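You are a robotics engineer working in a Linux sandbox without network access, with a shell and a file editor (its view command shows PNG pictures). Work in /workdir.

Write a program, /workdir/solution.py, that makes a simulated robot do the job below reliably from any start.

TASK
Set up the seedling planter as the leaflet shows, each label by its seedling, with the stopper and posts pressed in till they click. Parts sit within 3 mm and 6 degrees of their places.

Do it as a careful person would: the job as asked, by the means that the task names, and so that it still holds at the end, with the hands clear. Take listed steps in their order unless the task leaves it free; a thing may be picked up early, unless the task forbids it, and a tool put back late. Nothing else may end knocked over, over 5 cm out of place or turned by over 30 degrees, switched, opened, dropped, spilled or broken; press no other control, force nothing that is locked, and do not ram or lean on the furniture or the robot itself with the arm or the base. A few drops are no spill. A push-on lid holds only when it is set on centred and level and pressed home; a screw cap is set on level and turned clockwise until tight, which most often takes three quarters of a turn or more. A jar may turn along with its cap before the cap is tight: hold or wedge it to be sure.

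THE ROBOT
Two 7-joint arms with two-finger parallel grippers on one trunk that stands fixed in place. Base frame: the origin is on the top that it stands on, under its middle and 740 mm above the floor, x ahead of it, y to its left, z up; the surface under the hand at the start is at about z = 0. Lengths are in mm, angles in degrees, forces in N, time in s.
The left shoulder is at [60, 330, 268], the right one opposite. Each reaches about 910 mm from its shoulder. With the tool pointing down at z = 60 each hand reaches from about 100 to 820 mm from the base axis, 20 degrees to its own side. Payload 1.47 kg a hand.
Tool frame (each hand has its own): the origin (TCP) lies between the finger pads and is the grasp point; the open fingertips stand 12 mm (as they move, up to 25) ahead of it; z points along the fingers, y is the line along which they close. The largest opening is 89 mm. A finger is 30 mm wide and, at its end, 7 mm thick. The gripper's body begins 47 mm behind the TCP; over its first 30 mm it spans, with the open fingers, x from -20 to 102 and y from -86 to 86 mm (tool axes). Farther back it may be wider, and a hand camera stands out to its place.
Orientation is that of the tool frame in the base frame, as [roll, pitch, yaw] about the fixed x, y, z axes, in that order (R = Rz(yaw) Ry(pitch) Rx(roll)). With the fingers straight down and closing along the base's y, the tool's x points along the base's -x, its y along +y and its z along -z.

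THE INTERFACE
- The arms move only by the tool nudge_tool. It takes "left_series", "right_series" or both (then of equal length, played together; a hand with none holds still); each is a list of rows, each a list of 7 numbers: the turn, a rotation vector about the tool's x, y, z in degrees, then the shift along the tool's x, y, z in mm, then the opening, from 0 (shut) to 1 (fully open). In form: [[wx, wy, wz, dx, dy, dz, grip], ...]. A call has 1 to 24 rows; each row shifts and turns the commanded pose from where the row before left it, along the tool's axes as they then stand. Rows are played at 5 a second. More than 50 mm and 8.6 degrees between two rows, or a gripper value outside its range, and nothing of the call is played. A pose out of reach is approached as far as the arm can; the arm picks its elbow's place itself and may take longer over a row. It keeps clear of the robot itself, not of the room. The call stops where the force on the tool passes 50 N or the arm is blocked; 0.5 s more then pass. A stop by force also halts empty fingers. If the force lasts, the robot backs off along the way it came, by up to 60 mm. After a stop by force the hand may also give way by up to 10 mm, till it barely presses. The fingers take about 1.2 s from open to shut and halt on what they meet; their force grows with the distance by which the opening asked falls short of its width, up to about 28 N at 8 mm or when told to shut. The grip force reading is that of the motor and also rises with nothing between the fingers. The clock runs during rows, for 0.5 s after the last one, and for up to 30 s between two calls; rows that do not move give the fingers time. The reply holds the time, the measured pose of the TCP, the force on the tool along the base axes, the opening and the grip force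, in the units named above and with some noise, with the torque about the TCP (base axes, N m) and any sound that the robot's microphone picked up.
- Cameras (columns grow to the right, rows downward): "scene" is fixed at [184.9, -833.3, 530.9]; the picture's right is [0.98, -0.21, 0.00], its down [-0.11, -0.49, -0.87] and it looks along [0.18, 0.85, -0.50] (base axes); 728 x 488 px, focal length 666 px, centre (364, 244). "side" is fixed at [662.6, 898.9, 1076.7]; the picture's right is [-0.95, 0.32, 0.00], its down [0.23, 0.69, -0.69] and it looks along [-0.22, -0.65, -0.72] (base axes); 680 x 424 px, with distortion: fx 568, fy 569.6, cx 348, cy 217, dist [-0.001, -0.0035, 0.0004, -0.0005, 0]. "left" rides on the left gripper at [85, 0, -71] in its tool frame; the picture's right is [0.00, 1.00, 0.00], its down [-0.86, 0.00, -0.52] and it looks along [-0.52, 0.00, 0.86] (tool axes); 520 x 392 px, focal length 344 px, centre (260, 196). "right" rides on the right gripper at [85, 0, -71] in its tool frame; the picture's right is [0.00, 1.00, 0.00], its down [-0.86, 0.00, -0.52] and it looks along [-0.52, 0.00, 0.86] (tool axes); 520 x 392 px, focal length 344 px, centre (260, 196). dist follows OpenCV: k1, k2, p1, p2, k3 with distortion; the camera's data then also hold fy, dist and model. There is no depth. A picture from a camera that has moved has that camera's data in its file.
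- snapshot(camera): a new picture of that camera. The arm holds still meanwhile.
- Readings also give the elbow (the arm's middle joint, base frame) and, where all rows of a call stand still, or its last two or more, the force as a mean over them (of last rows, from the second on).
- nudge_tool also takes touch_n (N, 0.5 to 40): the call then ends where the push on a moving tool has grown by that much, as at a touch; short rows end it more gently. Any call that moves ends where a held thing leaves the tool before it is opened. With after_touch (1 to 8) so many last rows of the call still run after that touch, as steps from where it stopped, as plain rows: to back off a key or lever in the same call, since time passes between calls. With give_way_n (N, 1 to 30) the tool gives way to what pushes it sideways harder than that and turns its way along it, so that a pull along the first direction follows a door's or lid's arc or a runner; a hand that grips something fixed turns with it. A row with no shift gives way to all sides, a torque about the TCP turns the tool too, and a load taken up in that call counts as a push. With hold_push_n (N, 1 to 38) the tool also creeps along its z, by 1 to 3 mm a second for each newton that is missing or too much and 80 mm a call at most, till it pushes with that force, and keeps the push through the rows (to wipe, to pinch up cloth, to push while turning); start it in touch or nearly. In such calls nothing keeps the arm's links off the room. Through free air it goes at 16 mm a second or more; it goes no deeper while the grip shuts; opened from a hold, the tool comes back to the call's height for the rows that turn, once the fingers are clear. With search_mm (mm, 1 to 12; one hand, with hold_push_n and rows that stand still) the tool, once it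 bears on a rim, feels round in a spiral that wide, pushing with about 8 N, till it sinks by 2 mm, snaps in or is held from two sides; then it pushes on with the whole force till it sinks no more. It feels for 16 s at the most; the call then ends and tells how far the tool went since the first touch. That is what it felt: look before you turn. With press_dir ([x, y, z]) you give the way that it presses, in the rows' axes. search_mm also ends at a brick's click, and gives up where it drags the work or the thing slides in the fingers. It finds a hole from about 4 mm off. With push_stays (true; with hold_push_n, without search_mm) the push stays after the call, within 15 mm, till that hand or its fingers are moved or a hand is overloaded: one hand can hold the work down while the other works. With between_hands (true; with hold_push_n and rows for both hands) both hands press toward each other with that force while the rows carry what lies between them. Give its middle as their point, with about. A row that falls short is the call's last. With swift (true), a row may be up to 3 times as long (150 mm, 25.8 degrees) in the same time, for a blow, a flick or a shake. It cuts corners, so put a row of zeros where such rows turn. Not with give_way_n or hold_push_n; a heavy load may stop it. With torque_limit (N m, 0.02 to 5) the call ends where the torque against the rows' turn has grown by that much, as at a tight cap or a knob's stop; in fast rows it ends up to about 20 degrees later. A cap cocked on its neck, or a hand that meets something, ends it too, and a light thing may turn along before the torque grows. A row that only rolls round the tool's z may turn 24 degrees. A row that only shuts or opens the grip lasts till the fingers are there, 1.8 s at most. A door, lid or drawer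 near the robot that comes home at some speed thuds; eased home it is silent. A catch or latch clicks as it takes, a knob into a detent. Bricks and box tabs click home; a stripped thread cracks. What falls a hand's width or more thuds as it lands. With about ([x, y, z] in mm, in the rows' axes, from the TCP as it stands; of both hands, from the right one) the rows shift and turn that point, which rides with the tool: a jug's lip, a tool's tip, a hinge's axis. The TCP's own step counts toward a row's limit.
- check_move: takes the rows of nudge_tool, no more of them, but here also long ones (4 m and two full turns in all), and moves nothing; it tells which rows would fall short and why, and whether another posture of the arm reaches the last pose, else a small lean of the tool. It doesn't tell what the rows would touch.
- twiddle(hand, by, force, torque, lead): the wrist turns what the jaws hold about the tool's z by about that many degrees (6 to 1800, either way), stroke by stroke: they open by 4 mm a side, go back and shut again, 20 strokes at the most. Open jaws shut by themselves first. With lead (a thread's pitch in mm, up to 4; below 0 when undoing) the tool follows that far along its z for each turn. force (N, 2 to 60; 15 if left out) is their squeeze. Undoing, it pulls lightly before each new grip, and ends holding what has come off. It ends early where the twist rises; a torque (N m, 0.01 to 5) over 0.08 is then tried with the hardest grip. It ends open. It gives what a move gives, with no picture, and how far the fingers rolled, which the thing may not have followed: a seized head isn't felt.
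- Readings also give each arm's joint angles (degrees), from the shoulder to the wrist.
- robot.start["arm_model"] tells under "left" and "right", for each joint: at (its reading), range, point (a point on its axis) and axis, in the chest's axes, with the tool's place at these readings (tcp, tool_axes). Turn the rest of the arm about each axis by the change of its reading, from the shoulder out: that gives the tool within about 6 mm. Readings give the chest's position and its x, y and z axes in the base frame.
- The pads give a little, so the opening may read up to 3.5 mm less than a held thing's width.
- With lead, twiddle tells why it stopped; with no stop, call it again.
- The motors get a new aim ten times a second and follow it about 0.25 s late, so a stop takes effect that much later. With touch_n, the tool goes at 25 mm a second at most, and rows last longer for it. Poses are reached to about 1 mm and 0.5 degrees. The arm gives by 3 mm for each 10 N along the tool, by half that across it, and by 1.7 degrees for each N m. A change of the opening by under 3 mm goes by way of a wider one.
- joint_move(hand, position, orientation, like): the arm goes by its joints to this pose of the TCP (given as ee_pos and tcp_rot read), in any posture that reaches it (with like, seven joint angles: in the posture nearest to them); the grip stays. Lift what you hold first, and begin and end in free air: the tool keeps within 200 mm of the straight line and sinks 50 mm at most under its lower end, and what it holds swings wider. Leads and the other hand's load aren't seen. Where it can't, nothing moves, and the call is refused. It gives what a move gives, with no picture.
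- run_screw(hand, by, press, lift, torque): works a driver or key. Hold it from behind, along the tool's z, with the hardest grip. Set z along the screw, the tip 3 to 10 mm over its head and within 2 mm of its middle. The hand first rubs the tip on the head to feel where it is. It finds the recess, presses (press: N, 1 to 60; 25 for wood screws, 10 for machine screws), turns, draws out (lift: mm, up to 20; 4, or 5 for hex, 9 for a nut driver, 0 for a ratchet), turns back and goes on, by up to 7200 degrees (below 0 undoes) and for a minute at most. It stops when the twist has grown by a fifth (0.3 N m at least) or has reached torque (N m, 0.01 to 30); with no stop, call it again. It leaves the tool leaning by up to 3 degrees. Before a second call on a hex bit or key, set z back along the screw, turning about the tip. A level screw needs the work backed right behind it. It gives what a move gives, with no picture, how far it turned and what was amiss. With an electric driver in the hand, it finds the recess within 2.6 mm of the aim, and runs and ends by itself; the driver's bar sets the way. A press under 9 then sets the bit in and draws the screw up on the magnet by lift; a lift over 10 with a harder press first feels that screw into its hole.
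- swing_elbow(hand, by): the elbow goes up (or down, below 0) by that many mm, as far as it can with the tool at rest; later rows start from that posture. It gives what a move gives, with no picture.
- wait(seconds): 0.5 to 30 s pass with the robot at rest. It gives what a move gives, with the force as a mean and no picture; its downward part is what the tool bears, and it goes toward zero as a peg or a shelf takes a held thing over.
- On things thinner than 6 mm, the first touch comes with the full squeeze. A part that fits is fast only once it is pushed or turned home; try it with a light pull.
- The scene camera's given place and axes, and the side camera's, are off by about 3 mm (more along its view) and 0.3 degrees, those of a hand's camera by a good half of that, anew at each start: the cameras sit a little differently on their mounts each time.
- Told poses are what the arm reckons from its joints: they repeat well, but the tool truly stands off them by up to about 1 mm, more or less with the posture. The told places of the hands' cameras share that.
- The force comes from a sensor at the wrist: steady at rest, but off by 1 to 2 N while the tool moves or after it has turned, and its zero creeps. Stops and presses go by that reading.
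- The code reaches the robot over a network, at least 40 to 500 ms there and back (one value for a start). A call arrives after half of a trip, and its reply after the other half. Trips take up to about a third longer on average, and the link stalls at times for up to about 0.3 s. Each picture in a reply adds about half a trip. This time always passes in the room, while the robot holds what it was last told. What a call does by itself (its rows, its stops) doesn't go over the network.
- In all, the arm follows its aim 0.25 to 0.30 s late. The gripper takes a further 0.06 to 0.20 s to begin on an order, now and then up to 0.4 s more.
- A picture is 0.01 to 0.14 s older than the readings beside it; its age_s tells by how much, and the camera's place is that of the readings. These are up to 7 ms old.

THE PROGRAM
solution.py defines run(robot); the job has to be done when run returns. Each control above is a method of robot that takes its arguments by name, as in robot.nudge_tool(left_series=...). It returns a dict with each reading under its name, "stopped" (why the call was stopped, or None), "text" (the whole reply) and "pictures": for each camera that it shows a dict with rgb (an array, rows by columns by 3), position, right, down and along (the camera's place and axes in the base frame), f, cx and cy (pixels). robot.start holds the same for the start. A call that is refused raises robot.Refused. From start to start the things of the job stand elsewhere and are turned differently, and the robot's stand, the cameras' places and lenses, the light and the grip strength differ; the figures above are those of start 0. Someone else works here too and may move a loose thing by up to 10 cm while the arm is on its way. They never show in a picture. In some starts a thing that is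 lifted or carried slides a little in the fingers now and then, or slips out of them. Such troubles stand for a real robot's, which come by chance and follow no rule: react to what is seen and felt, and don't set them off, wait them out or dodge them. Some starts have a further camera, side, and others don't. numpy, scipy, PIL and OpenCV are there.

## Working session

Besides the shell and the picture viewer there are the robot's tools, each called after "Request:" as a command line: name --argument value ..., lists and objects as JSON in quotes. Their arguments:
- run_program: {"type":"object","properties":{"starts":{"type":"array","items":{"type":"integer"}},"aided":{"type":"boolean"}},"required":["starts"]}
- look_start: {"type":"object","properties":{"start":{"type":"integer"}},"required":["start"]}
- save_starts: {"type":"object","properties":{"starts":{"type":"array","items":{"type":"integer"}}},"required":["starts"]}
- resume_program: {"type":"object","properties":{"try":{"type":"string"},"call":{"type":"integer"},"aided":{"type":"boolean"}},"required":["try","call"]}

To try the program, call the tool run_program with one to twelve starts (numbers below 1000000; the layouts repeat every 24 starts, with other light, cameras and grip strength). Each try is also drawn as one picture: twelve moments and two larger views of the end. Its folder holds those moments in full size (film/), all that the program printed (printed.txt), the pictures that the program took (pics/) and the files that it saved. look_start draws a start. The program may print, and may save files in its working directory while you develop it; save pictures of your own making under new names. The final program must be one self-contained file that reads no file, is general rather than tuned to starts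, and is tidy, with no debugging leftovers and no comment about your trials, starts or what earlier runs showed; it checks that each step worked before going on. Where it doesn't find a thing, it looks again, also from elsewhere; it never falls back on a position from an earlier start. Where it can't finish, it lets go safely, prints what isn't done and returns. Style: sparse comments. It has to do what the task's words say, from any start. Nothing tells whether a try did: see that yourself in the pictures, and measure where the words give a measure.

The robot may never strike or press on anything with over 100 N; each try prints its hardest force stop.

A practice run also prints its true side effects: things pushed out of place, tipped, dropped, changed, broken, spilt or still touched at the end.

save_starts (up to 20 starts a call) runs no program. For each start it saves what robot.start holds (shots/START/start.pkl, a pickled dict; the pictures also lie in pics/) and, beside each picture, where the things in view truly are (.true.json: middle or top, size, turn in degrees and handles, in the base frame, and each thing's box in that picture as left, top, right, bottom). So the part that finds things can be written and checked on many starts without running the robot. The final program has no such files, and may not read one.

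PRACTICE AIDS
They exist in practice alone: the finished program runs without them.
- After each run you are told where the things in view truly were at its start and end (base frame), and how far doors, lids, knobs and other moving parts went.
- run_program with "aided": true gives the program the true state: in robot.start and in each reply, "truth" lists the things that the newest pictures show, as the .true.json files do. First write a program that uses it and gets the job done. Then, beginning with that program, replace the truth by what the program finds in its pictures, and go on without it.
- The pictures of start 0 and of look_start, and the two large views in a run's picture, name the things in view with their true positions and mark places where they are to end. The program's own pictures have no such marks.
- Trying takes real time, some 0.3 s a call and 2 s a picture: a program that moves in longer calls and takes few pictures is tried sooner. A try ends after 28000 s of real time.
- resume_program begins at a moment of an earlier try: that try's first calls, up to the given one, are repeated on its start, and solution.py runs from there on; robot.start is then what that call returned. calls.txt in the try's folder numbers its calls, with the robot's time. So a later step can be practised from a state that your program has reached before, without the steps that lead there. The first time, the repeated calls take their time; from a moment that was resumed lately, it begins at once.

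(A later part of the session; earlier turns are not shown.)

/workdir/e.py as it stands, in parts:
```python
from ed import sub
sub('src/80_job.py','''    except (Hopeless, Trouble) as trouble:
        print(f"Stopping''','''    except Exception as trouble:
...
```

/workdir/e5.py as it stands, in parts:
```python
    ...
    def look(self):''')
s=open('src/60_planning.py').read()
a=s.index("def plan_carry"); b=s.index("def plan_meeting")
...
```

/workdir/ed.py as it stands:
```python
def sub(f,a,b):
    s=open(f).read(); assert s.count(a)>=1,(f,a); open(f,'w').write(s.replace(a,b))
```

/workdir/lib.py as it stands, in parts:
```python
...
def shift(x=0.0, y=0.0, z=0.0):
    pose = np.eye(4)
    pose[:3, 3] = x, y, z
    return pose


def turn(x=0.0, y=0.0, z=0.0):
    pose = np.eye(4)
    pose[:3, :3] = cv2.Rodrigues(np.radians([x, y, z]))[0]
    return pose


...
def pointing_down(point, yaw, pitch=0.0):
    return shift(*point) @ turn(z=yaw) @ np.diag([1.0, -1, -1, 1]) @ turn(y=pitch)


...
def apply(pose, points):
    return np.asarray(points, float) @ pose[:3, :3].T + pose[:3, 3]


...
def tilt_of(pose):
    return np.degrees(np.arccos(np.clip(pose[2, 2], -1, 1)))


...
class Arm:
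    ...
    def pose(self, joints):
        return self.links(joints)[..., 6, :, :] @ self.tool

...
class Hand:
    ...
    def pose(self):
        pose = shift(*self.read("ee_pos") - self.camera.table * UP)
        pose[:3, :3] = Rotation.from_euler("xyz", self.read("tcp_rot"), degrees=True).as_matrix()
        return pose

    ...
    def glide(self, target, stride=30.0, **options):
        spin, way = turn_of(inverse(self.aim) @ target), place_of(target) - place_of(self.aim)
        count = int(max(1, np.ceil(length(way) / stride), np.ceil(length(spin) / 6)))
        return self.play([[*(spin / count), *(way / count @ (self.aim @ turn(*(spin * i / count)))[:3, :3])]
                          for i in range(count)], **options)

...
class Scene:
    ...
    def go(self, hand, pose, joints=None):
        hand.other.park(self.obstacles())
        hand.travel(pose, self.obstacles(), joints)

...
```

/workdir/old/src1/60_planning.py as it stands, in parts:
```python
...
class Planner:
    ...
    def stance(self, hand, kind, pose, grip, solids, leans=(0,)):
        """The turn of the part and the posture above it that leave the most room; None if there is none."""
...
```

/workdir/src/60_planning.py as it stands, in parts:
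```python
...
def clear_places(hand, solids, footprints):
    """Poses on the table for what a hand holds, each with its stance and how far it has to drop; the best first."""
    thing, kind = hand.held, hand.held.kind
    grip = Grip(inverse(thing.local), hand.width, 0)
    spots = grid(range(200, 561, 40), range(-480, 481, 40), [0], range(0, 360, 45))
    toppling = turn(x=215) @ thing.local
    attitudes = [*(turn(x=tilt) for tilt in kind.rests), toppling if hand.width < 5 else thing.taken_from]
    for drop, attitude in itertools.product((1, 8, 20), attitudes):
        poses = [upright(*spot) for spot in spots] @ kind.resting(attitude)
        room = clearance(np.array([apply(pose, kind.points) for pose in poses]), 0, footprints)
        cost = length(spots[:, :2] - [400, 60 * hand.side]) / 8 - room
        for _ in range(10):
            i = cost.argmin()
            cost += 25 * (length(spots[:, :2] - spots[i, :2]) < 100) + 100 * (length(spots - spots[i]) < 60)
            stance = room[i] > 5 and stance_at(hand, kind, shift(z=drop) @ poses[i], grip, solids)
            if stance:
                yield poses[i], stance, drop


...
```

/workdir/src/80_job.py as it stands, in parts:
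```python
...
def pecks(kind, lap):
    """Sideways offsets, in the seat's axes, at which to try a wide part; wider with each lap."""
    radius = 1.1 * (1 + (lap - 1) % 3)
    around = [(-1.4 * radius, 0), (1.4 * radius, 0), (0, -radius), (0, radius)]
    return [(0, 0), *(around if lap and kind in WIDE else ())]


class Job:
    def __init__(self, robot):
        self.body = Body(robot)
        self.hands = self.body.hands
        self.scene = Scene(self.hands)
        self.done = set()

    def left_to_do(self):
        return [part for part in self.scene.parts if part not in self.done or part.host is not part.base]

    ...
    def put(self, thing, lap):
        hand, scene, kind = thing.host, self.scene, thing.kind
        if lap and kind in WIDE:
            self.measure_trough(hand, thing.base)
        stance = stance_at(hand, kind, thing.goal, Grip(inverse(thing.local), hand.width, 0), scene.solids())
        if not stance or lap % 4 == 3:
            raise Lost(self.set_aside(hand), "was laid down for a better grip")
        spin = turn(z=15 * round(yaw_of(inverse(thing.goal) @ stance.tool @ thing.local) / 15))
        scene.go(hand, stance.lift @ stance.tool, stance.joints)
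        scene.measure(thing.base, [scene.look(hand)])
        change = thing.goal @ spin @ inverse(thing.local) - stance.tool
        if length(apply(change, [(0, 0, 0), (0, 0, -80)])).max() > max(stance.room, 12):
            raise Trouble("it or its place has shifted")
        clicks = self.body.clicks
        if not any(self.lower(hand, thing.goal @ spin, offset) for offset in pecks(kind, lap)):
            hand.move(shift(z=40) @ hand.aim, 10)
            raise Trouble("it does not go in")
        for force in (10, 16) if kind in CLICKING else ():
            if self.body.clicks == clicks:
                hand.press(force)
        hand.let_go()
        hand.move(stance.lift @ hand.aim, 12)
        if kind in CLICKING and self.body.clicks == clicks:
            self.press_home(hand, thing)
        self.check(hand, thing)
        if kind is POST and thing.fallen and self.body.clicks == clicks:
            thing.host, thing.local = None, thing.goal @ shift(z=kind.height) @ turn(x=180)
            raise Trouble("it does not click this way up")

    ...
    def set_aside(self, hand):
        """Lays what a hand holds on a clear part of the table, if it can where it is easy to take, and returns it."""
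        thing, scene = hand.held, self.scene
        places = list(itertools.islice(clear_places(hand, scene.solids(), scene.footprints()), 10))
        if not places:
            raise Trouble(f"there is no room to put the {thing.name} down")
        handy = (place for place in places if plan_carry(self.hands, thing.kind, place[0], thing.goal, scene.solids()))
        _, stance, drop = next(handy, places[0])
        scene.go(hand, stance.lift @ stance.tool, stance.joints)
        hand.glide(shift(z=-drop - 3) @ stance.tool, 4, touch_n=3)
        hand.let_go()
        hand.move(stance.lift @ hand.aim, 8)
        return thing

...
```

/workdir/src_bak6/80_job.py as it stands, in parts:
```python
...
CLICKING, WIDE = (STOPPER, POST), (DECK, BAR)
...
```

```bash
cd /workdir && cat > e9.py <<'E'
from ed import sub
f='src/60_planning.py'
sub(f,"""    attitudes = [*(turn(x=tilt) for tilt in kind.rests), toppling if hand.width < 5 else thing.taken_from]
    for drop, attitude in itertools.product((1, 8, 20), attitudes):
""","""    attitudes = [*(turn(x=tilt) for tilt in kind.rests), toppling if hand.width < 5 else thing.taken_from]
    hanging = min((pointing_down([0, 0, 0], 0, pitch) @ thing.local for pitch in (-30, 0, 30)),
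                  key=lambda attitude: np.ptp(apply(attitude, kind.points)[:, 2]))
    for drop, attitude in [*itertools.product((1, 8, 20), attitudes), (20, hanging)]:
""")
f='src/80_job.py'
sub(f,"""class Job:
""","""def has_swung(thing):
    \"\"\"Whether a wide part has turned so far in the fingers that it has to be taken afresh.\"\"\"
    return thing.kind in WIDE and 180 - tilt_of(thing.local) > 34


class Job:
""")
sub(f,"        if lap and kind in WIDE:\n            self.measure_trough","        if lap and kind in WIDE and not has_swung(thing):\n            self.measure_trough")
sub(f,"        if not stance or lap % 4 == 3:","        if not stance or lap % 4 == 3 or has_swung(thing):")
sub(f,"for offset in pecks(kind, lap)):","for offset in pecks(kind, lap) if not has_swung(thing)):")
sub(f,"""        _, stance, drop = next(handy, places[0])
        scene.go(hand, stance.lift @ stance.tool, stance.joints)
        hand.glide(shift(z=-drop - 3) @ stance.tool, 4, touch_n=3)
""","""        pose, stance, drop = next(handy, places[0])
        to_level = pose[2, 3] if thing.kind in WIDE else 0
        scene.go(hand, stance.lift @ stance.tool, stance.joints)
        hand.glide(shift(z=-drop - to_level - 3) @ stance.tool, 4, touch_n=3)
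""")
E
python3 e9.py; awk 'length>120' src/*.py; cat dev_drop.py; cat dev_log.py | head -90
```

```text
# dev only: opens the fingers during a carry to exercise the recovery; skips parts that fail
_D = dict(left=None, seen=collections.Counter(), dice=None, skip=set())
_CHANCE = {DECK: (1, .6), LABEL: (1, .3), BAR: (1, .7)}
_grasp = Hand.grasp
def _grasp2(self, thing, width):
    _grasp(self, thing, width)
    if _D['dice'] is None: _D['dice'] = np.random.default_rng(int(abs(np.sum(self.body.robot.start['left_ee_pos']) * 10)))
    if self.other.held or width != thing.kind.grips[0].width: return
    if _D['dice'].random() < (*_CHANCE.get(thing.kind, ()), *[0] * 30)[_D['seen'][thing]]: _D['left'] = [_D['dice'].choice(['lift', 'way', 'way', 'end']), self, thing]
    _D['seen'][thing] += 1
Hand.grasp = _grasp2
_bcall = Body.call
def _bcall2(self, control, **a):
    if _D['left']:
        when, hand, thing = _D['left']; rows = None; u = _D['dice'].uniform(.2, 1)
        if hand.held is not thing: _D['left'] = None
        elif when == 'lift' and len(a.get(hand.name + '_series', [])) > 2 and a[hand.name + '_series'][0][5] < -8:
            rows = [list(r) for r in a[hand.name + '_series']]; rows = rows[:int(len(rows) * u) + 1]
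        elif control == 'joint_move' and a['hand'] == hand.name and (when == 'way' or length((a['position'] - place_of(thing.goal))[:2]) < 60):
            at = lambda s: hand.joints + (np.array(a['like']) - hand.joints) * s
            if when == 'end': u = 1
            j, p = at(u - .12), hand.arm.pose(at(u)); _D['left'] = None
            hand.swing(hand.arm.pose(j), j); d = inverse(hand.pose) @ p
            rows = [[*map(float, np.clip(turn_of(d) / 4, -4.5, 4.5)), *map(float, place_of(d) / 4), 0] for _ in range(4)]
        if rows:
            _D['left'] = None; g = min(1, (hand.opening + 8) / FULL_GAP)
            for r in rows[-2:]: r[6] = g
            self.robot.nudge_tool(**{hand.name + '_series': rows[:20] + [[0] * 6 + [g]] * 4})
            print('DROP', thing.name, when, place_of(hand.pose).round())
            self.reading = self.robot.wait(seconds=0.5)
            raise Lost(hand.let_go(), "slipped out")
    return _bcall(self, control, **a)
Body.call = _bcall2
_install, _left = Job.install, Job.left_to_do
def _install2(self, thing):
    try: _install(self, thing)
    except Exception as e:
        print('Stopping (dev skip)', e, '' if isinstance(e, Hopeless) else traceback.format_exc()); _D['skip'].add(thing)
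        if 'cannot be found' in str(e): thing.host, thing.local = None, shift(3000)
        for p in self.scene.parts:
            if p.base in _D['skip'] or (p.kind is BAR and thing.kind is POST): _D['skip'].add(p)
        self.withdraw()
Job.install = _install2
Job.left_to_do = lambda self: [p for p in _left(self) if p not in _D['skip']]
import types, pickle, time, traceback, sys
np.set_printoptions(precision=2, suppress=True, linewidth=200)
_N = dict(call=0, pic=0); _FITS = []; _VIEWS = {}
def _logged(self, control, **a):
    hand = a.get('hand') or a.get('camera') or ('left' if 'left_series' in a else 'right' if 'right_series' in a else getattr(self, '_h', 'left'))
    self._h = hand
    opt = {k: v for k, v in a.items() if k not in ('hand', 'left_series', 'right_series', 'like', 'orientation', 'position', 'press_dir', 'seconds')}
    rows = a.get(hand + '_series')
    what = f"{len(rows)}x{np.sum(rows, 0)[:6].round(1)} g{rows[-1][6] * 88.7:.0f}" if rows else np.round(a.get('position', []), 1)
    try:
        L = getattr(self.real, control)(**a)
    except self.real.Refused as e:
        print('  # REFUSED', control, hand, what, np.round(a.get('like', [])), e); raise
    _N['call'] += 1
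    if control == 'snapshot':
        _N['truth'] = L.get('truth')
        if 'heard' in L['text']: print('SNAPSHOT', L['text'])
        return L
    extra = [l for l in L['text'].split('\n') if not l.startswith(('left_', 'right_', 'chest', 'clock')) and 'joints allow' not in l]
    print(f"  # {L['clock']} {control[:5]} {hand[0]} {what} {opt or ''} -> {L[hand + '_ee_pos']} {L[hand + '_tcp_rot']} F{L[hand + '_wrist_force']} T{L[hand + '_wrist_torque']} o{L[hand + '_opening']}/{L[hand + '_grasp_force']}", np.round(L[hand + '_joint angles']) if control == 'joint_move' else '', extra or '')
    return L
class _Proxy:
    def __init__(self, real): self.real, self.start, self.Refused, self._h = real, real.start, real.Refused, 'left'
    def __getattr__(self, control): return lambda **a: _logged(self, control, **a)
_KN = {id(v): k for k, v in list(globals().items()) if isinstance(v, Kind)}
_look = Hand.look
def _look2(self):
    v = _look(self); _N['pic'] += 1; v.n = _N['pic']; v.hand = self.name; _VIEWS[v.n] = types.SimpleNamespace(hand=self.name, tool=v.tool, camera=v.camera, truth=_N.get('truth'), gap=self.opening); v.truth = _N.get('truth'); print('PIC', v.n, self.name, 'call', _N['call']); return v
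Hand.look = _look2
_fit = fit_edges
def _pack(solids): return [(s.low, s.high, s.rounding, s.pose) for s in solids]
def fit_edges(kind, pose, views, spread, solids=(), frame=None):
    out = _fit(kind, pose, views, spread, solids, frame); who = sys._getframe(1).f_code.co_name
    if not who.startswith('search'):
        F = shift(*apply(pose, kind.middle)) if frame is None else frame; d = inverse(F) @ out[0] @ inverse(pose) @ F
        if who != 'review' or (out.shown > 12 and out.share < 0.5): print('FIT', len(_FITS), who, _KN[id(kind)], [v.n for v in views][:3], spread[0], place_of(d).round(1), turn_of(d).round(1), round(out.share, 2), out.found)
        _FITS.append(dict(kind=_KN[id(kind)], who=who, pose=pose, views=[v.n for v in views], screens=[_pack(v.screens) for v in views], spread=spread, solids=_pack(solids), frame=frame, out=tuple(out)))
    return out
def _searching(inner):
    def outer(thing, views, area, others, *more):
        out = inner(thing, views, area, others, *more)
        print('SEARCH', len(_FITS), thing.name, [v.n for v in views][:3], round(out[0], 2), *([apply(out[1], thing.kind.middle).round(), round(yaw_of(out[1])), round(tilt_of(out[1]))] if out[0] else []),
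              *{str((t['centre'], t['yaw'], t['tilt'])) for v in views for t in v.truth or () if more and t['name'].endswith(thing.name)})
        _FITS.append(dict(who=inner.__name__, name=thing.name, kind=_KN[id(thing.kind)], colour=thing.colour, more=more, area=area, views=[v.n for v in views], screens=[_pack(v.screens) for v in views], others=[(_KN[id(o.kind)], o.colour, o.pose) for o in others if id(o.kind) in _KN], out=out))
        return out
    return outer
search_standing, search_fallen = _searching(search_standing), _searching(search_fallen)
_lower = Job.lower
def _lower2(self, hand, goal, offset):
    print('LOWER', _KN[id(hand.held.kind)], hand.name, np.round(offset, 1), place_of(goal).round(1), 'tool', (place_of(goal @ inverse(hand.held.local)) + UP * hand.camera.table).round(1)); return _lower(self, hand, goal, offset)
Job.lower = _lower2
_plan, _rescue = plan_carry, plan_rescue
def _st(kind, s): return s and f"{s.hand.name} c{s.cost:.0f} g{[g is s.grip for g in kind.holds].index(True)} w{s.grip.width} r{s.room:.0f} t{180 - tilt_of(s.tool):.0f}"
def plan_carry(hands, kind, pose, goal, solids):
    out = _plan(hands, kind, pose, goal, solids)
    print('PLAN', len(_FITS), _KN[id(kind)], *[_st(kind, s) for s in out or [None]])
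    _FITS.append(dict(who='plan', kind=_KN[id(kind)], pose=pose, goal=goal, solids=_pack(solids)))
    return out
def plan_rescue(hands, kind, pose, solids):
    out = _rescue(hands, kind, pose, solids); print('RESCUE', _st(kind, out)); return out
_work = Job.work
def _work2(self):
    try: _work(self)
    except (Hopeless, Trouble): raise
    except Exception: print('EXC', traceback.format_exc()); raise
Job.work = _work2
_run = run
def run(robot):
    try: _run(_Proxy(robot))
    except Exception: print('EXC', traceback.format_exc())
    pickle.dump(dict(fits=_FITS, views={n: dict(hand=v.hand, tool=v.tool, mount=v.camera.mount, tint=v.camera.tint, gap=v.gap, truth=v.truth) for n, v in _VIEWS.items()}), open('log.pkl', 'wb'))
    print(' ' * 3000)
```

```bash
cd /workdir && ls && cat build.sh && cat dev_drop.py && cat dev_log.py && diff -r src_bak11 src
```

```text
__pycache__
build.sh
cal0.py
data.py
dev_drop.py
dev_log.py
dev_truth.py
e.py
e1.py
e2.py
e3.py
e4.py
e5.py
e9.py
ed.py
exp_meas.py
exp_phys.py
exp_survey.py
explore_base.py
geo.py
lg.py
lib.py
mock.py
mont.py
o0.txt
o1.txt
old
pics
pl.sh
py
rp.py
runs
seg.sh
shots
solution.py
solution_clean_v1.txt
src
src_bak10
src_bak11
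src_bak6
src_bak7
src_bak8
src_bak9
st.py
st2.py
start0
sumr.sh
sv.py
t.py
t2.py
t_123.py
t_a.py
t_acc.py
t_b.py
t_c.py
t_cls.py
t_col.py
t_d.py
t_dims.py
t_fall.py
t_find.py
t_fit.py
t_lab.py
t_m.py
t_meet.py
t_plan.py
t_route.py
t_routes.py
t_shelf.py
t_side.py
t_slid.py
t_survey.py
t_sv.py
t_tri.py
t_w.py
t_x.py
tab.py
unused.py
v
#!/bin/bash
cd /workdir; python3 - "$@" <<'P'
import sys,glob
parts=[open(f).read().strip('\n') for f in sorted(glob.glob('src/[0-9]*.py'))]
open('lib.py','w').write('\n\n\n'.join(parts)+'\n')
parts+=[open(f).read().strip('\n') for f in sys.argv[1:]]
open('solution.py','w').write('\n\n\n'.join(parts)+'\n')
P
python3 -m py_compile solution.py
# dev only: opens the fingers during a carry to exercise the recovery; skips parts that fail
_D = dict(left=None, seen=collections.Counter(), dice=None, skip=set())
_CHANCE = {DECK: (1, .6), LABEL: (1, .3), BAR: (1, .7)}
_grasp = Hand.grasp
def _grasp2(self, thing, width):
    _grasp(self, thing, width)
    if _D['dice'] is None: _D['dice'] = np.random.default_rng(int(abs(np.sum(self.body.robot.start['left_ee_pos']) * 10)))
    if self.other.held or width != thing.kind.grips[0].width: return
    if _D['dice'].random() < (*_CHANCE.get(thing.kind, ()), *[0] * 30)[_D['seen'][thing]]: _D['left'] = [_D['dice'].choice(['lift', 'way', 'way', 'end']), self, thing]
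    _D['seen'][thing] += 1
Hand.grasp = _grasp2
_bcall = Body.call
def _bcall2(self, control, **a):
    if _D['left']:
        when, hand, thing = _D['left']; rows = None; u = _D['dice'].uniform(.2, 1)
        if hand.held is not thing: _D['left'] = None
        elif when == 'lift' and len(a.get(hand.name + '_series', [])) > 2 and a[hand.name + '_series'][0][5] < -8:
            rows = [list(r) for r in a[hand.name + '_series']]; rows = rows[:int(len(rows) * u) + 1]
        elif control == 'joint_move' and a['hand'] == hand.name and (when == 'way' or length((a['position'] - place_of(thing.goal))[:2]) < 60):
            at = lambda s: hand.joints + (np.array(a['like']) - hand.joints) * s
            if when == 'end': u = 1
            j, p = at(u - .12), hand.arm.pose(at(u)); _D['left'] = None
            hand.swing(hand.arm.pose(j), j); d = inverse(hand.pose) @ p
            rows = [[*map(float, np.clip(turn_of(d) / 4, -4.5, 4.5)), *map(float, place_of(d) / 4), 0] for _ in range(4)]
        if rows:
            _D['left'] = None; g = min(1, (hand.opening + 8) / FULL_GAP)
            for r in rows[-2:]: r[6] = g
            self.robot.nudge_tool(**{hand.name + '_series': rows[:20] + [[0] * 6 + [g]] * 4})
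            print('DROP', thing.name, when, place_of(hand.pose).round())
            self.reading = self.robot.wait(seconds=0.5)
            raise Lost(hand.let_go(), "slipped out")
    return _bcall(self, control, **a)
Body.call = _bcall2
_install, _left = Job.install, Job.left_to_do
def _install2(self, thing):
    try: _install(self, thing)
    except Exception as e:
        print('Stopping (dev skip)', e, '' if isinstance(e, Hopeless) else traceback.format_exc()); _D['skip'].add(thing)
        if 'cannot be found' in str(e): thing.host, thing.local = None, shift(3000)
        for p in self.scene.parts:
            if p.base in _D['skip'] or (p.kind is BAR and thing.kind is POST): _D['skip'].add(p)
        self.withdraw()
Job.install = _install2
Job.left_to_do = lambda self: [p for p in _left(self) if p not in _D['skip']]
import types, pickle, time, traceback, sys
np.set_printoptions(precision=2, suppress=True, linewidth=200)
_N = dict(call=0, pic=0); _FITS = []; _VIEWS = {}
def _logged(self, control, **a):
    hand = a.get('hand') or a.get('camera') or ('left' if 'left_series' in a else 'right' if 'right_series' in a else getattr(self, '_h', 'left'))
    self._h = hand
    opt = {k: v for k, v in a.items() if k not in ('hand', 'left_series', 'right_series', 'like', 'orientation', 'position', 'press_dir', 'seconds')}
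    rows = a.get(hand + '_series')
    what = f"{len(rows)}x{np.sum(rows, 0)[:6].round(1)} g{rows[-1][6] * 88.7:.0f}" if rows else np.round(a.get('position', []), 1)
    try:
        L = getattr(self.real, control)(**a)
    except self.real.Refused as e:
        print('  # REFUSED', control, hand, what, np.round(a.get('like', [])), e); raise
    _N['call'] += 1
    if control == 'snapshot':
        _N['truth'] = L.get('truth')
        if 'heard' in L['text']: print('SNAPSHOT', L['text'])
        return L
    extra = [l for l in L['text'].split('\n') if not l.startswith(('left_', 'right_', 'chest', 'clock')) and 'joints allow' not in l]
    print(f"  # {L['clock']} {control[:5]} {hand[0]} {what} {opt or ''} -> {L[hand + '_ee_pos']} {L[hand + '_tcp_rot']} F{L[hand + '_wrist_force']} T{L[hand + '_wrist_torque']} o{L[hand + '_opening']}/{L[hand + '_grasp_force']}", np.round(L[hand + '_joint angles']) if control == 'joint_move' else '', extra or '')
    return L
class _Proxy:
    def __init__(self, real): self.real, self.start, self.Refused, self._h = real, real.start, real.Refused, 'left'
    def __getattr__(self, control): return lambda **a: _logged(self, control, **a)
_KN = {id(v): k for k, v in list(globals().items()) if isinstance(v, Kind)}
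_look = Hand.look
def _look2(self):
    v = _look(self); _N['pic'] += 1; v.n = _N['pic']; v.hand = self.name; _VIEWS[v.n] = types.SimpleNamespace(hand=self.name, tool=v.tool, camera=v.camera, truth=_N.get('truth'), gap=self.opening); v.truth = _N.get('truth'); print('PIC', v.n, self.name, 'call', _N['call']); return v
Hand.look = _look2
_fit = fit_edges
def _pack(solids): return [(s.low, s.high, s.rounding, s.pose) for s in solids]
def fit_edges(kind, pose, views, spread, solids=(), frame=None):
    out = _fit(kind, pose, views, spread, solids, frame); who = sys._getframe(1).f_code.co_name
    if not who.startswith('search'):
        F = shift(*apply(pose, kind.middle)) if frame is None else frame; d = inverse(F) @ out[0] @ inverse(pose) @ F
        if who != 'review' or (out.shown > 12 and out.share < 0.5): print('FIT', len(_FITS), who, _KN[id(kind)], [v.n for v in views][:3], spread[0], place_of(d).round(1), turn_of(d).round(1), round(out.share, 2), out.found)
        _FITS.append(dict(kind=_KN[id(kind)], who=who, pose=pose, views=[v.n for v in views], screens=[_pack(v.screens) for v in views], spread=spread, solids=_pack(solids), frame=frame, out=tuple(out)))
    return out
def _searching(inner):
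    def outer(thing, views, area, others, *more):
        out = inner(thing, views, area, others, *more)
        print('SEARCH', len(_FITS), thing.name, [v.n for v in views][:3], round(out[0], 2), *([apply(out[1], thing.kind.middle).round(), round(yaw_of(out[1])), round(tilt_of(out[1]))] if out[0] else []),
              *{str((t['centre'], t['yaw'], t['tilt'])) for v in views for t in v.truth or () if more and t['name'].endswith(thing.name)})
        _FITS.append(dict(who=inner.__name__, name=thing.name, kind=_KN[id(thing.kind)], colour=thing.colour, more=more, area=area, views=[v.n for v in views], screens=[_pack(v.screens) for v in views], others=[(_KN[id(o.kind)], o.colour, o.pose) for o in others if id(o.kind) in _KN], out=out))
        return out
    return outer
search_standing, search_fallen = _searching(search_standing), _searching(search_fallen)
_lower = Job.lower
def _lower2(self, hand, goal, offset):
    print('LOWER', _KN[id(hand.held.kind)], hand.name, np.round(offset, 1), place_of(goal).round(1), 'tool', (place_of(goal @ inverse(hand.held.local)) + UP * hand.camera.table).round(1)); return _lower(self, hand, goal, offset)
Job.lower = _lower2
_plan, _rescue = plan_carry, plan_rescue
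def _st(kind, s): return s and f"{s.hand.name} c{s.cost:.0f} g{[g is s.grip for g in kind.holds].index(True)} w{s.grip.width} r{s.room:.0f} t{180 - tilt_of(s.tool):.0f}"
def plan_carry(hands, kind, pose, goal, solids):
    out = _plan(hands, kind, pose, goal, solids)
    print('PLAN', len(_FITS), _KN[id(kind)], *[_st(kind, s) for s in out or [None]])
    _FITS.append(dict(who='plan', kind=_KN[id(kind)], pose=pose, goal=goal, solids=_pack(solids)))
    return out
def plan_rescue(hands, kind, pose, solids):
    out = _rescue(hands, kind, pose, solids); print('RESCUE', _st(kind, out)); return out
_work = Job.work
def _work2(self):
    try: _work(self)
    except (Hopeless, Trouble): raise
    except Exception: print('EXC', traceback.format_exc()); raise
Job.work = _work2
_run = run
def run(robot):
    try: _run(_Proxy(robot))
    except Exception: print('EXC', traceback.format_exc())
    pickle.dump(dict(fits=_FITS, views={n: dict(hand=v.hand, tool=v.tool, mount=v.camera.mount, tint=v.camera.tint, gap=v.gap, truth=v.truth) for n, v in _VIEWS.items()}), open('log.pkl', 'wb'))
    print(' ' * 3000)
diff -r src_bak11/60_planning.py src/60_planning.py
105c105,107
<     for drop, attitude in itertools.product((1, 8, 20), attitudes):
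---
>     hanging = min((pointing_down([0, 0, 0], 0, pitch) @ thing.local for pitch in (-30, 0, 30)),
>                   key=lambda attitude: np.ptp(apply(attitude, kind.points)[:, 2]))
>     for drop, attitude in [*itertools.product((1, 8, 20), attitudes), (20, hanging)]:
diff -r src_bak11/80_job.py src/80_job.py
9a10,14
> def has_swung(thing):
>     """Whether a wide part has turned so far in the fingers that it has to be taken afresh."""
>     return thing.kind in WIDE and 180 - tilt_of(thing.local) > 34
> 
> 
144c149
<         if lap and kind in WIDE:
---
>         if lap and kind in WIDE and not has_swung(thing):
147c152
<         if not stance or lap % 4 == 3:
---
>         if not stance or lap % 4 == 3 or has_swung(thing):
156c161
<         if not any(self.lower(hand, thing.goal @ spin, offset) for offset in pecks(kind, lap)):
---
>         if not any(self.lower(hand, thing.goal @ spin, offset) for offset in pecks(kind, lap) if not has_swung(thing)):
234c239,240
<         _, stance, drop = next(handy, places[0])
---
>         pose, stance, drop = next(handy, places[0])
>         to_level = pose[2, 3] if thing.kind in WIDE else 0
236c242
<         hand.glide(shift(z=-drop - 3) @ stance.tool, 4, touch_n=3)
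---
>         hand.glide(shift(z=-drop - to_level - 3) @ stance.tool, 4, touch_n=3)
```

```bash
cd /workdir && cat src/80_job.py
```

```text
# ---------------------------------------------------------------- the job

def pecks(kind, lap):
    """Sideways offsets, in the seat's axes, at which to try a wide part; wider with each lap."""
    radius = 1.1 * (1 + (lap - 1) % 3)
    around = [(-1.4 * radius, 0), (1.4 * radius, 0), (0, -radius), (0, radius)]
    return [(0, 0), *(around if lap and kind in WIDE else ())]


def has_swung(thing):
    """Whether a wide part has turned so far in the fingers that it has to be taken afresh."""
    return thing.kind in WIDE and 180 - tilt_of(thing.local) > 34


class Job:
    def __init__(self, robot):
        self.body = Body(robot)
        self.hands = self.body.hands
        self.scene = Scene(self.hands)
        self.done = set()

    def left_to_do(self):
        return [part for part in self.scene.parts if part not in self.done or part.host is not part.base]

    def work(self):
        scene = self.scene
        for hand in self.hands:
            hand.glide(shift(z=max(380 - hand.aim[2, 3], 0)) @ hand.aim, 45)
        self.withdraw()
        scene.survey()
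        for _ in range(2 * len(scene.parts)):
            if not self.left_to_do():
                scene.review(scene.others(), scene.look_over(apply(scene.parts[0].pose, TROUGH.points), 450))
            if not self.left_to_do():
                return
            part = self.left_to_do()[0]
            self.install(part)
            self.done.add(part)
            print(f"The {part.name} is in place.")

    def install(self, thing):
        clicks, laps, lost = self.body.clicks, itertools.count(), []
        for _ in range(14):
            try:
                for hand in self.hands:
                    self.rise(hand)
                while lost:
                    self.scene.seek(lost[-1])
                    lost.pop()
                if thing.host is thing.base and (thing.kind not in CLICKING or self.body.clicks > clicks):
                    return
                if thing.host not in self.hands:
                    self.fetch(thing)
                self.put(thing, next(laps))
            except Trouble as trouble:
                print(f"Setting the {thing.name}: {trouble}.")
                if isinstance(trouble, Lost) and trouble.thing not in lost:
                    lost.append(trouble.thing)
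        raise Hopeless(f"the {thing.name} could not be set")

    def rise(self, hand):
        """Lifts a hand straight up till it is free to travel."""
        for _ in range(8):
            if clearance(*hand.outline(hand.joints), self.scene.obstacles()) > 12:
                break
            hand.glide(shift(z=30) @ hand.aim, 8)

    def fetch(self, thing):
        solids = self.scene.solids(thing)
        plan = plan_carry(self.hands, thing.kind, thing.pose, thing.goal, solids)
        take, leave = plan or (plan_rescue(self.hands, thing.kind, thing.pose, solids), None)
        if not take:
            raise Lost(self.draw_out(thing), "was drawn out of a tight spot")
        if leave and thing.kind in WIDE:
            self.measure_trough(leave.hand, thing.base)
        self.take(thing, take)
        if not leave or (leave.hand is not take.hand and not self.hand_over(thing, leave.grip)):
            raise Lost(self.set_aside(take.hand), "was laid down for a better grip")

    def measure_trough(self, hand, trough):
        """Looks at the trough from its sides, as a wide part hides it from above."""
        ends = apply(trough.pose, grid(ENDS, (-50, 0, 50), [76]))
        self.scene.measure(trough, self.scene.look_at(hand, ends, 380, 0, 2))

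    def take(self, thing, stance):
        hand, scene, width = stance.hand, self.scene, stance.grip.width
        grip, way = inverse(thing.pose) @ stance.tool, unit(place_of(stance.lift))
        by_the_edges = thing.kind is LABEL and width > 10
        hand.set_gap(width + 2 * np.clip(stance.room / 2 + 2, 3, 5 if by_the_edges else 9))
        scene.go(hand, stance.lift @ stance.tool, stance.joints)
        for height in (35, 0):
            before = thing.pose
            scene.measure(thing, [scene.look(hand)])
            if thing.kind.round:
                thing.pose = thing.pose @ turn(z=yaw_of(inverse(thing.pose) @ before))
            tool = thing.pose @ grip
            if length(place_of(tool - stance.tool)) > 4 + stance.room / 2:
                raise Trouble("it has shifted")
            if height:
                hand.move(shift(*(height + 30) * way) @ tool, 20)
                hand.move(shift(*height * way) @ tool, 5, touch_n=5)
        near = shift(*18 * way)
        aim = inverse(near) @ hand.settle(near @ tool, -way) if stance.room < 4 or thing.kind is BAR else tool
        hand.move(near @ aim, 5, touch_n=5)
        hand.glide(shift(*-3 * by_the_edges * way) @ aim, 2 if by_the_edges else 4, touch_n=3)
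        if place_of(hand.pose - tool) @ way > 4:
            raise Lost(thing, "is out of the fingers' reach")
        thing.taken_from = thing.pose
        thing.pose = shift(*tool[:3, 1] * (place_of(hand.pose - tool) @ tool[:3, 1])) @ thing.pose
        hand.grasp(thing, width)
        hand.move(shift(*20 * way) @ hand.aim, 4)
        hand.move(stance.lift @ tool, 15)

    def hand_over(self, thing, grip):
        """Passes a part to the other hand, which takes it by its top; returns whether it did."""
        giver, taker, scene = thing.host, thing.host.other, self.scene
        scene.look(giver)
        taker.set_gap(grip.width + 16)
        for _ in range(4):
            with contextlib.suppress(NoWay):
                giving, giver_joints, tool, taker_joints = plan_meeting(giver, thing, [grip], scene.obstacles())
                scene.go(giver, giving, giver_joints)
                taker.travel(thing.pose @ tool @ shift(z=-STAND_OFF), scene.obstacles(), taker_joints)
                break
        else:
            return False
        fingers = [finger.at(giver.pose) for finger in finger_solids(giver.opening)]
        try:
            for distance, spread in ((40, 2), (0, 1)):
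                if distance:
                    scene.look(giver)
                fit = fit_edges(thing.kind, thing.pose, [taker.look()], [spread] * 3 + [spread / 2] * 3, fingers)
                if fit.share > 0.4:
                    thing.pose = fit.pose
                taker.move(thing.pose @ tool @ shift(z=-distance), 5, touch_n=5)
            taker.grasp(thing, grip.width)
            giver.let_go()
            giver.glide(giver.aim @ shift(z=-40), 10)
        except Trouble:
            if thing.host not in self.hands:
                raise
        finally:
            taker.glide(taker.aim @ shift(z=-STAND_OFF - thing.kind.height / 2 - 20), 10)
        thing.host.other.park(scene.obstacles())
        return thing.host is taker

    def put(self, thing, lap):
        hand, scene, kind = thing.host, self.scene, thing.kind
        if lap and kind in WIDE and not has_swung(thing):
            self.measure_trough(hand, thing.base)
        stance = stance_at(hand, kind, thing.goal, Grip(inverse(thing.local), hand.width, 0), scene.solids())
        if not stance or lap % 4 == 3 or has_swung(thing):
            raise Lost(self.set_aside(hand), "was laid down for a better grip")
        spin = turn(z=15 * round(yaw_of(inverse(thing.goal) @ stance.tool @ thing.local) / 15))
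        scene.go(hand, stance.lift @ stance.tool, stance.joints)
        scene.measure(thing.base, [scene.look(hand)])
        change = thing.goal @ spin @ inverse(thing.local) - stance.tool
        if length(apply(change, [(0, 0, 0), (0, 0, -80)])).max() > max(stance.room, 12):
            raise Trouble("it or its place has shifted")
        clicks = self.body.clicks
        if not any(self.lower(hand, thing.goal @ spin, offset) for offset in pecks(kind, lap) if not has_swung(thing)):
            hand.move(shift(z=40) @ hand.aim, 10)
            raise Trouble("it does not go in")
        for force in (10, 16) if kind in CLICKING else ():
            if self.body.clicks == clicks:
                hand.press(force)
        hand.let_go()
        hand.move(stance.lift @ hand.aim, 12)
        if kind in CLICKING and self.body.clicks == clicks:
            self.press_home(hand, thing)
        self.check(hand, thing)
        if kind is POST and thing.fallen and self.body.clicks == clicks:
            thing.host, thing.local = None, thing.goal @ shift(z=kind.height) @ turn(x=180)
            raise Trouble("it does not click this way up")

    def lower(self, hand, goal, offset):
        """Lowers the held part into its seat; returns whether it is in, or caught in it, and lifts it off if not."""
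        thing, kind, clicks = hand.held, hand.held.kind, self.body.clicks
        tool, entry = shift(*goal[:3, :2] @ offset) @ goal @ inverse(thing.local), shift(z=kind.depth + 3)
        if hand.aim[2, 3] > (entry @ tool)[2, 3] + 20:
            hand.move(shift(z=20) @ entry @ tool, 15)
        hand.glide(shift(z=-6) @ inverse(entry) @ hand.settle(entry @ tool), 2.5, touch_n=4)
        if self.body.clicks > clicks or (kind not in CLICKING and -3.5 < hand.pose[2, 3] - tool[2, 3] < 2):
            return True
        self.scene.look(hand)
        if self.ease_in(hand, goal):
            return True
        lifted = shift(z=(entry @ goal)[2, 3] + 10 - thing.pose[2, 3]) @ hand.aim
        if hand.glide(lifted, 2, touch_n=5 if kind in WIDE else 2):
            return True
        self.scene.look(hand)
        return False

    def ease_in(self, hand, goal):
        """Feels for the hole with a part that has stopped short of its seat; returns whether it is in."""
        thing, kind = hand.held, hand.held.kind
        deep_enough = max(5, kind.depth / 4, thing.pose[2, 3] - goal[2, 3] - 0.45 * kind.depth)
        for manner in ({"force": 3, "search_mm": 4}, {"force": 7}, None):
            *aside, high = place_of(thing.pose - goal)
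            if length(aside) > 6 or not -3.5 < high < (5 if kind in WIDE else kind.depth + 6):
                return False
            if high < 3 or kind in WIDE or not manner:
                return high < deep_enough
            hand.press(**manner)
            hand.glide(shift(z=goal[2, 3] - thing.pose[2, 3] - 3) @ hand.aim, 2.5, touch_n=3)

    def press_home(self, hand, thing):
        """Presses on top of a part with the shut fingertips."""
        above = hand.aim
        top = pointing_down(apply(thing.goal, UP * thing.kind.height), yaw_of(above)) @ shift(z=-fingertip(0))
        hand.set_gap(0)
        hand.move(shift(z=10) @ top, 10)
        hand.glide(shift(z=-6) @ top, 2, touch_n=4)
        if abs(hand.pose[2, 3] - top[2, 3] - 1) < 5:
            hand.press(30)
        hand.move(above, 10)

    def check(self, hand, thing):
        """Looks whether a part that was let go sits in its seat."""
        scene, views = self.scene, [self.scene.look(hand)]
        thing.pose = thing.goal
        with contextlib.suppress(Lost):
            scene.measure(thing.base, [] if thing.kind in WIDE else views)
        fit = fit_edges(thing.kind, thing.goal, views, (0.8, 0.8, 3, 1.5, 1.5, 1), scene.solids(thing), thing.goal)
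        thing.pose = fit.pose
        if fit.share < 0.45 or not thing.is_seated():
            raise Lost(thing, "does not look seated")
        thing.host, thing.local = thing.base, thing.seat
        if thing.kind is LABEL and thing.fallen:
            scene.seek(thing)

    def set_aside(self, hand):
        """Lays what a hand holds on a clear part of the table, if it can where it is easy to take, and returns it."""
        thing, scene = hand.held, self.scene
        places = list(itertools.islice(clear_places(hand, scene.solids(), scene.footprints()), 10))
        if not places:
            raise Trouble(f"there is no room to put the {thing.name} down")
        handy = (place for place in places if plan_carry(self.hands, thing.kind, place[0], thing.goal, scene.solids()))
        pose, stance, drop = next(handy, places[0])
        to_level = pose[2, 3] if thing.kind in WIDE else 0
        scene.go(hand, stance.lift @ stance.tool, stance.joints)
        hand.glide(shift(z=-drop - to_level - 3) @ stance.tool, 4, touch_n=3)
        hand.let_go()
        hand.move(stance.lift @ hand.aim, 8)
        return thing

    def draw_out(self, thing):
        """Slides a part that the fingers cannot get round toward open table, with the shut fingertips on its top."""
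        stance, way = plan_drag(self.hands, thing, self.scene.solids(thing), self.scene.footprints(thing))
        if not stance:
            raise Hopeless(f"no hand has room to take the {thing.name}")
        hand = stance.hand
        hand.set_gap(0)
        self.scene.go(hand, stance.lift @ stance.tool, stance.joints)
        hand.glide(shift(z=-6) @ stance.tool, 4, touch_n=3)
        if abs(hand.pose[2, 3] - stance.tool[2, 3]) < 12:
            hand.glide(shift(*way) @ hand.aim, 3, hold_push_n=5, press_dir=hand.downward)
        hand.move(stance.lift @ hand.aim, 10)
        return thing

    def withdraw(self):
        """Puts down what the hands hold and parks them, with three attempts each."""
        for hand in 3 * sorted(self.hands, key=lambda hand: -hand.side * hand.pose[1, 3]):
            with contextlib.suppress(Trouble, Hopeless):
                self.rise(hand)
                if hand.held:
                    self.set_aside(hand)
                hand.park(self.scene.obstacles())


def run(robot):
    job = Job(robot)
    try:
        job.work()
    except Exception as trouble:
        print(f"Stopping: {trouble}.")
    job.withdraw()
    missing = ", ".join(part.name for part in job.left_to_do())
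    print(f"Not done: {missing}." if missing else "The planter is set up.")
```

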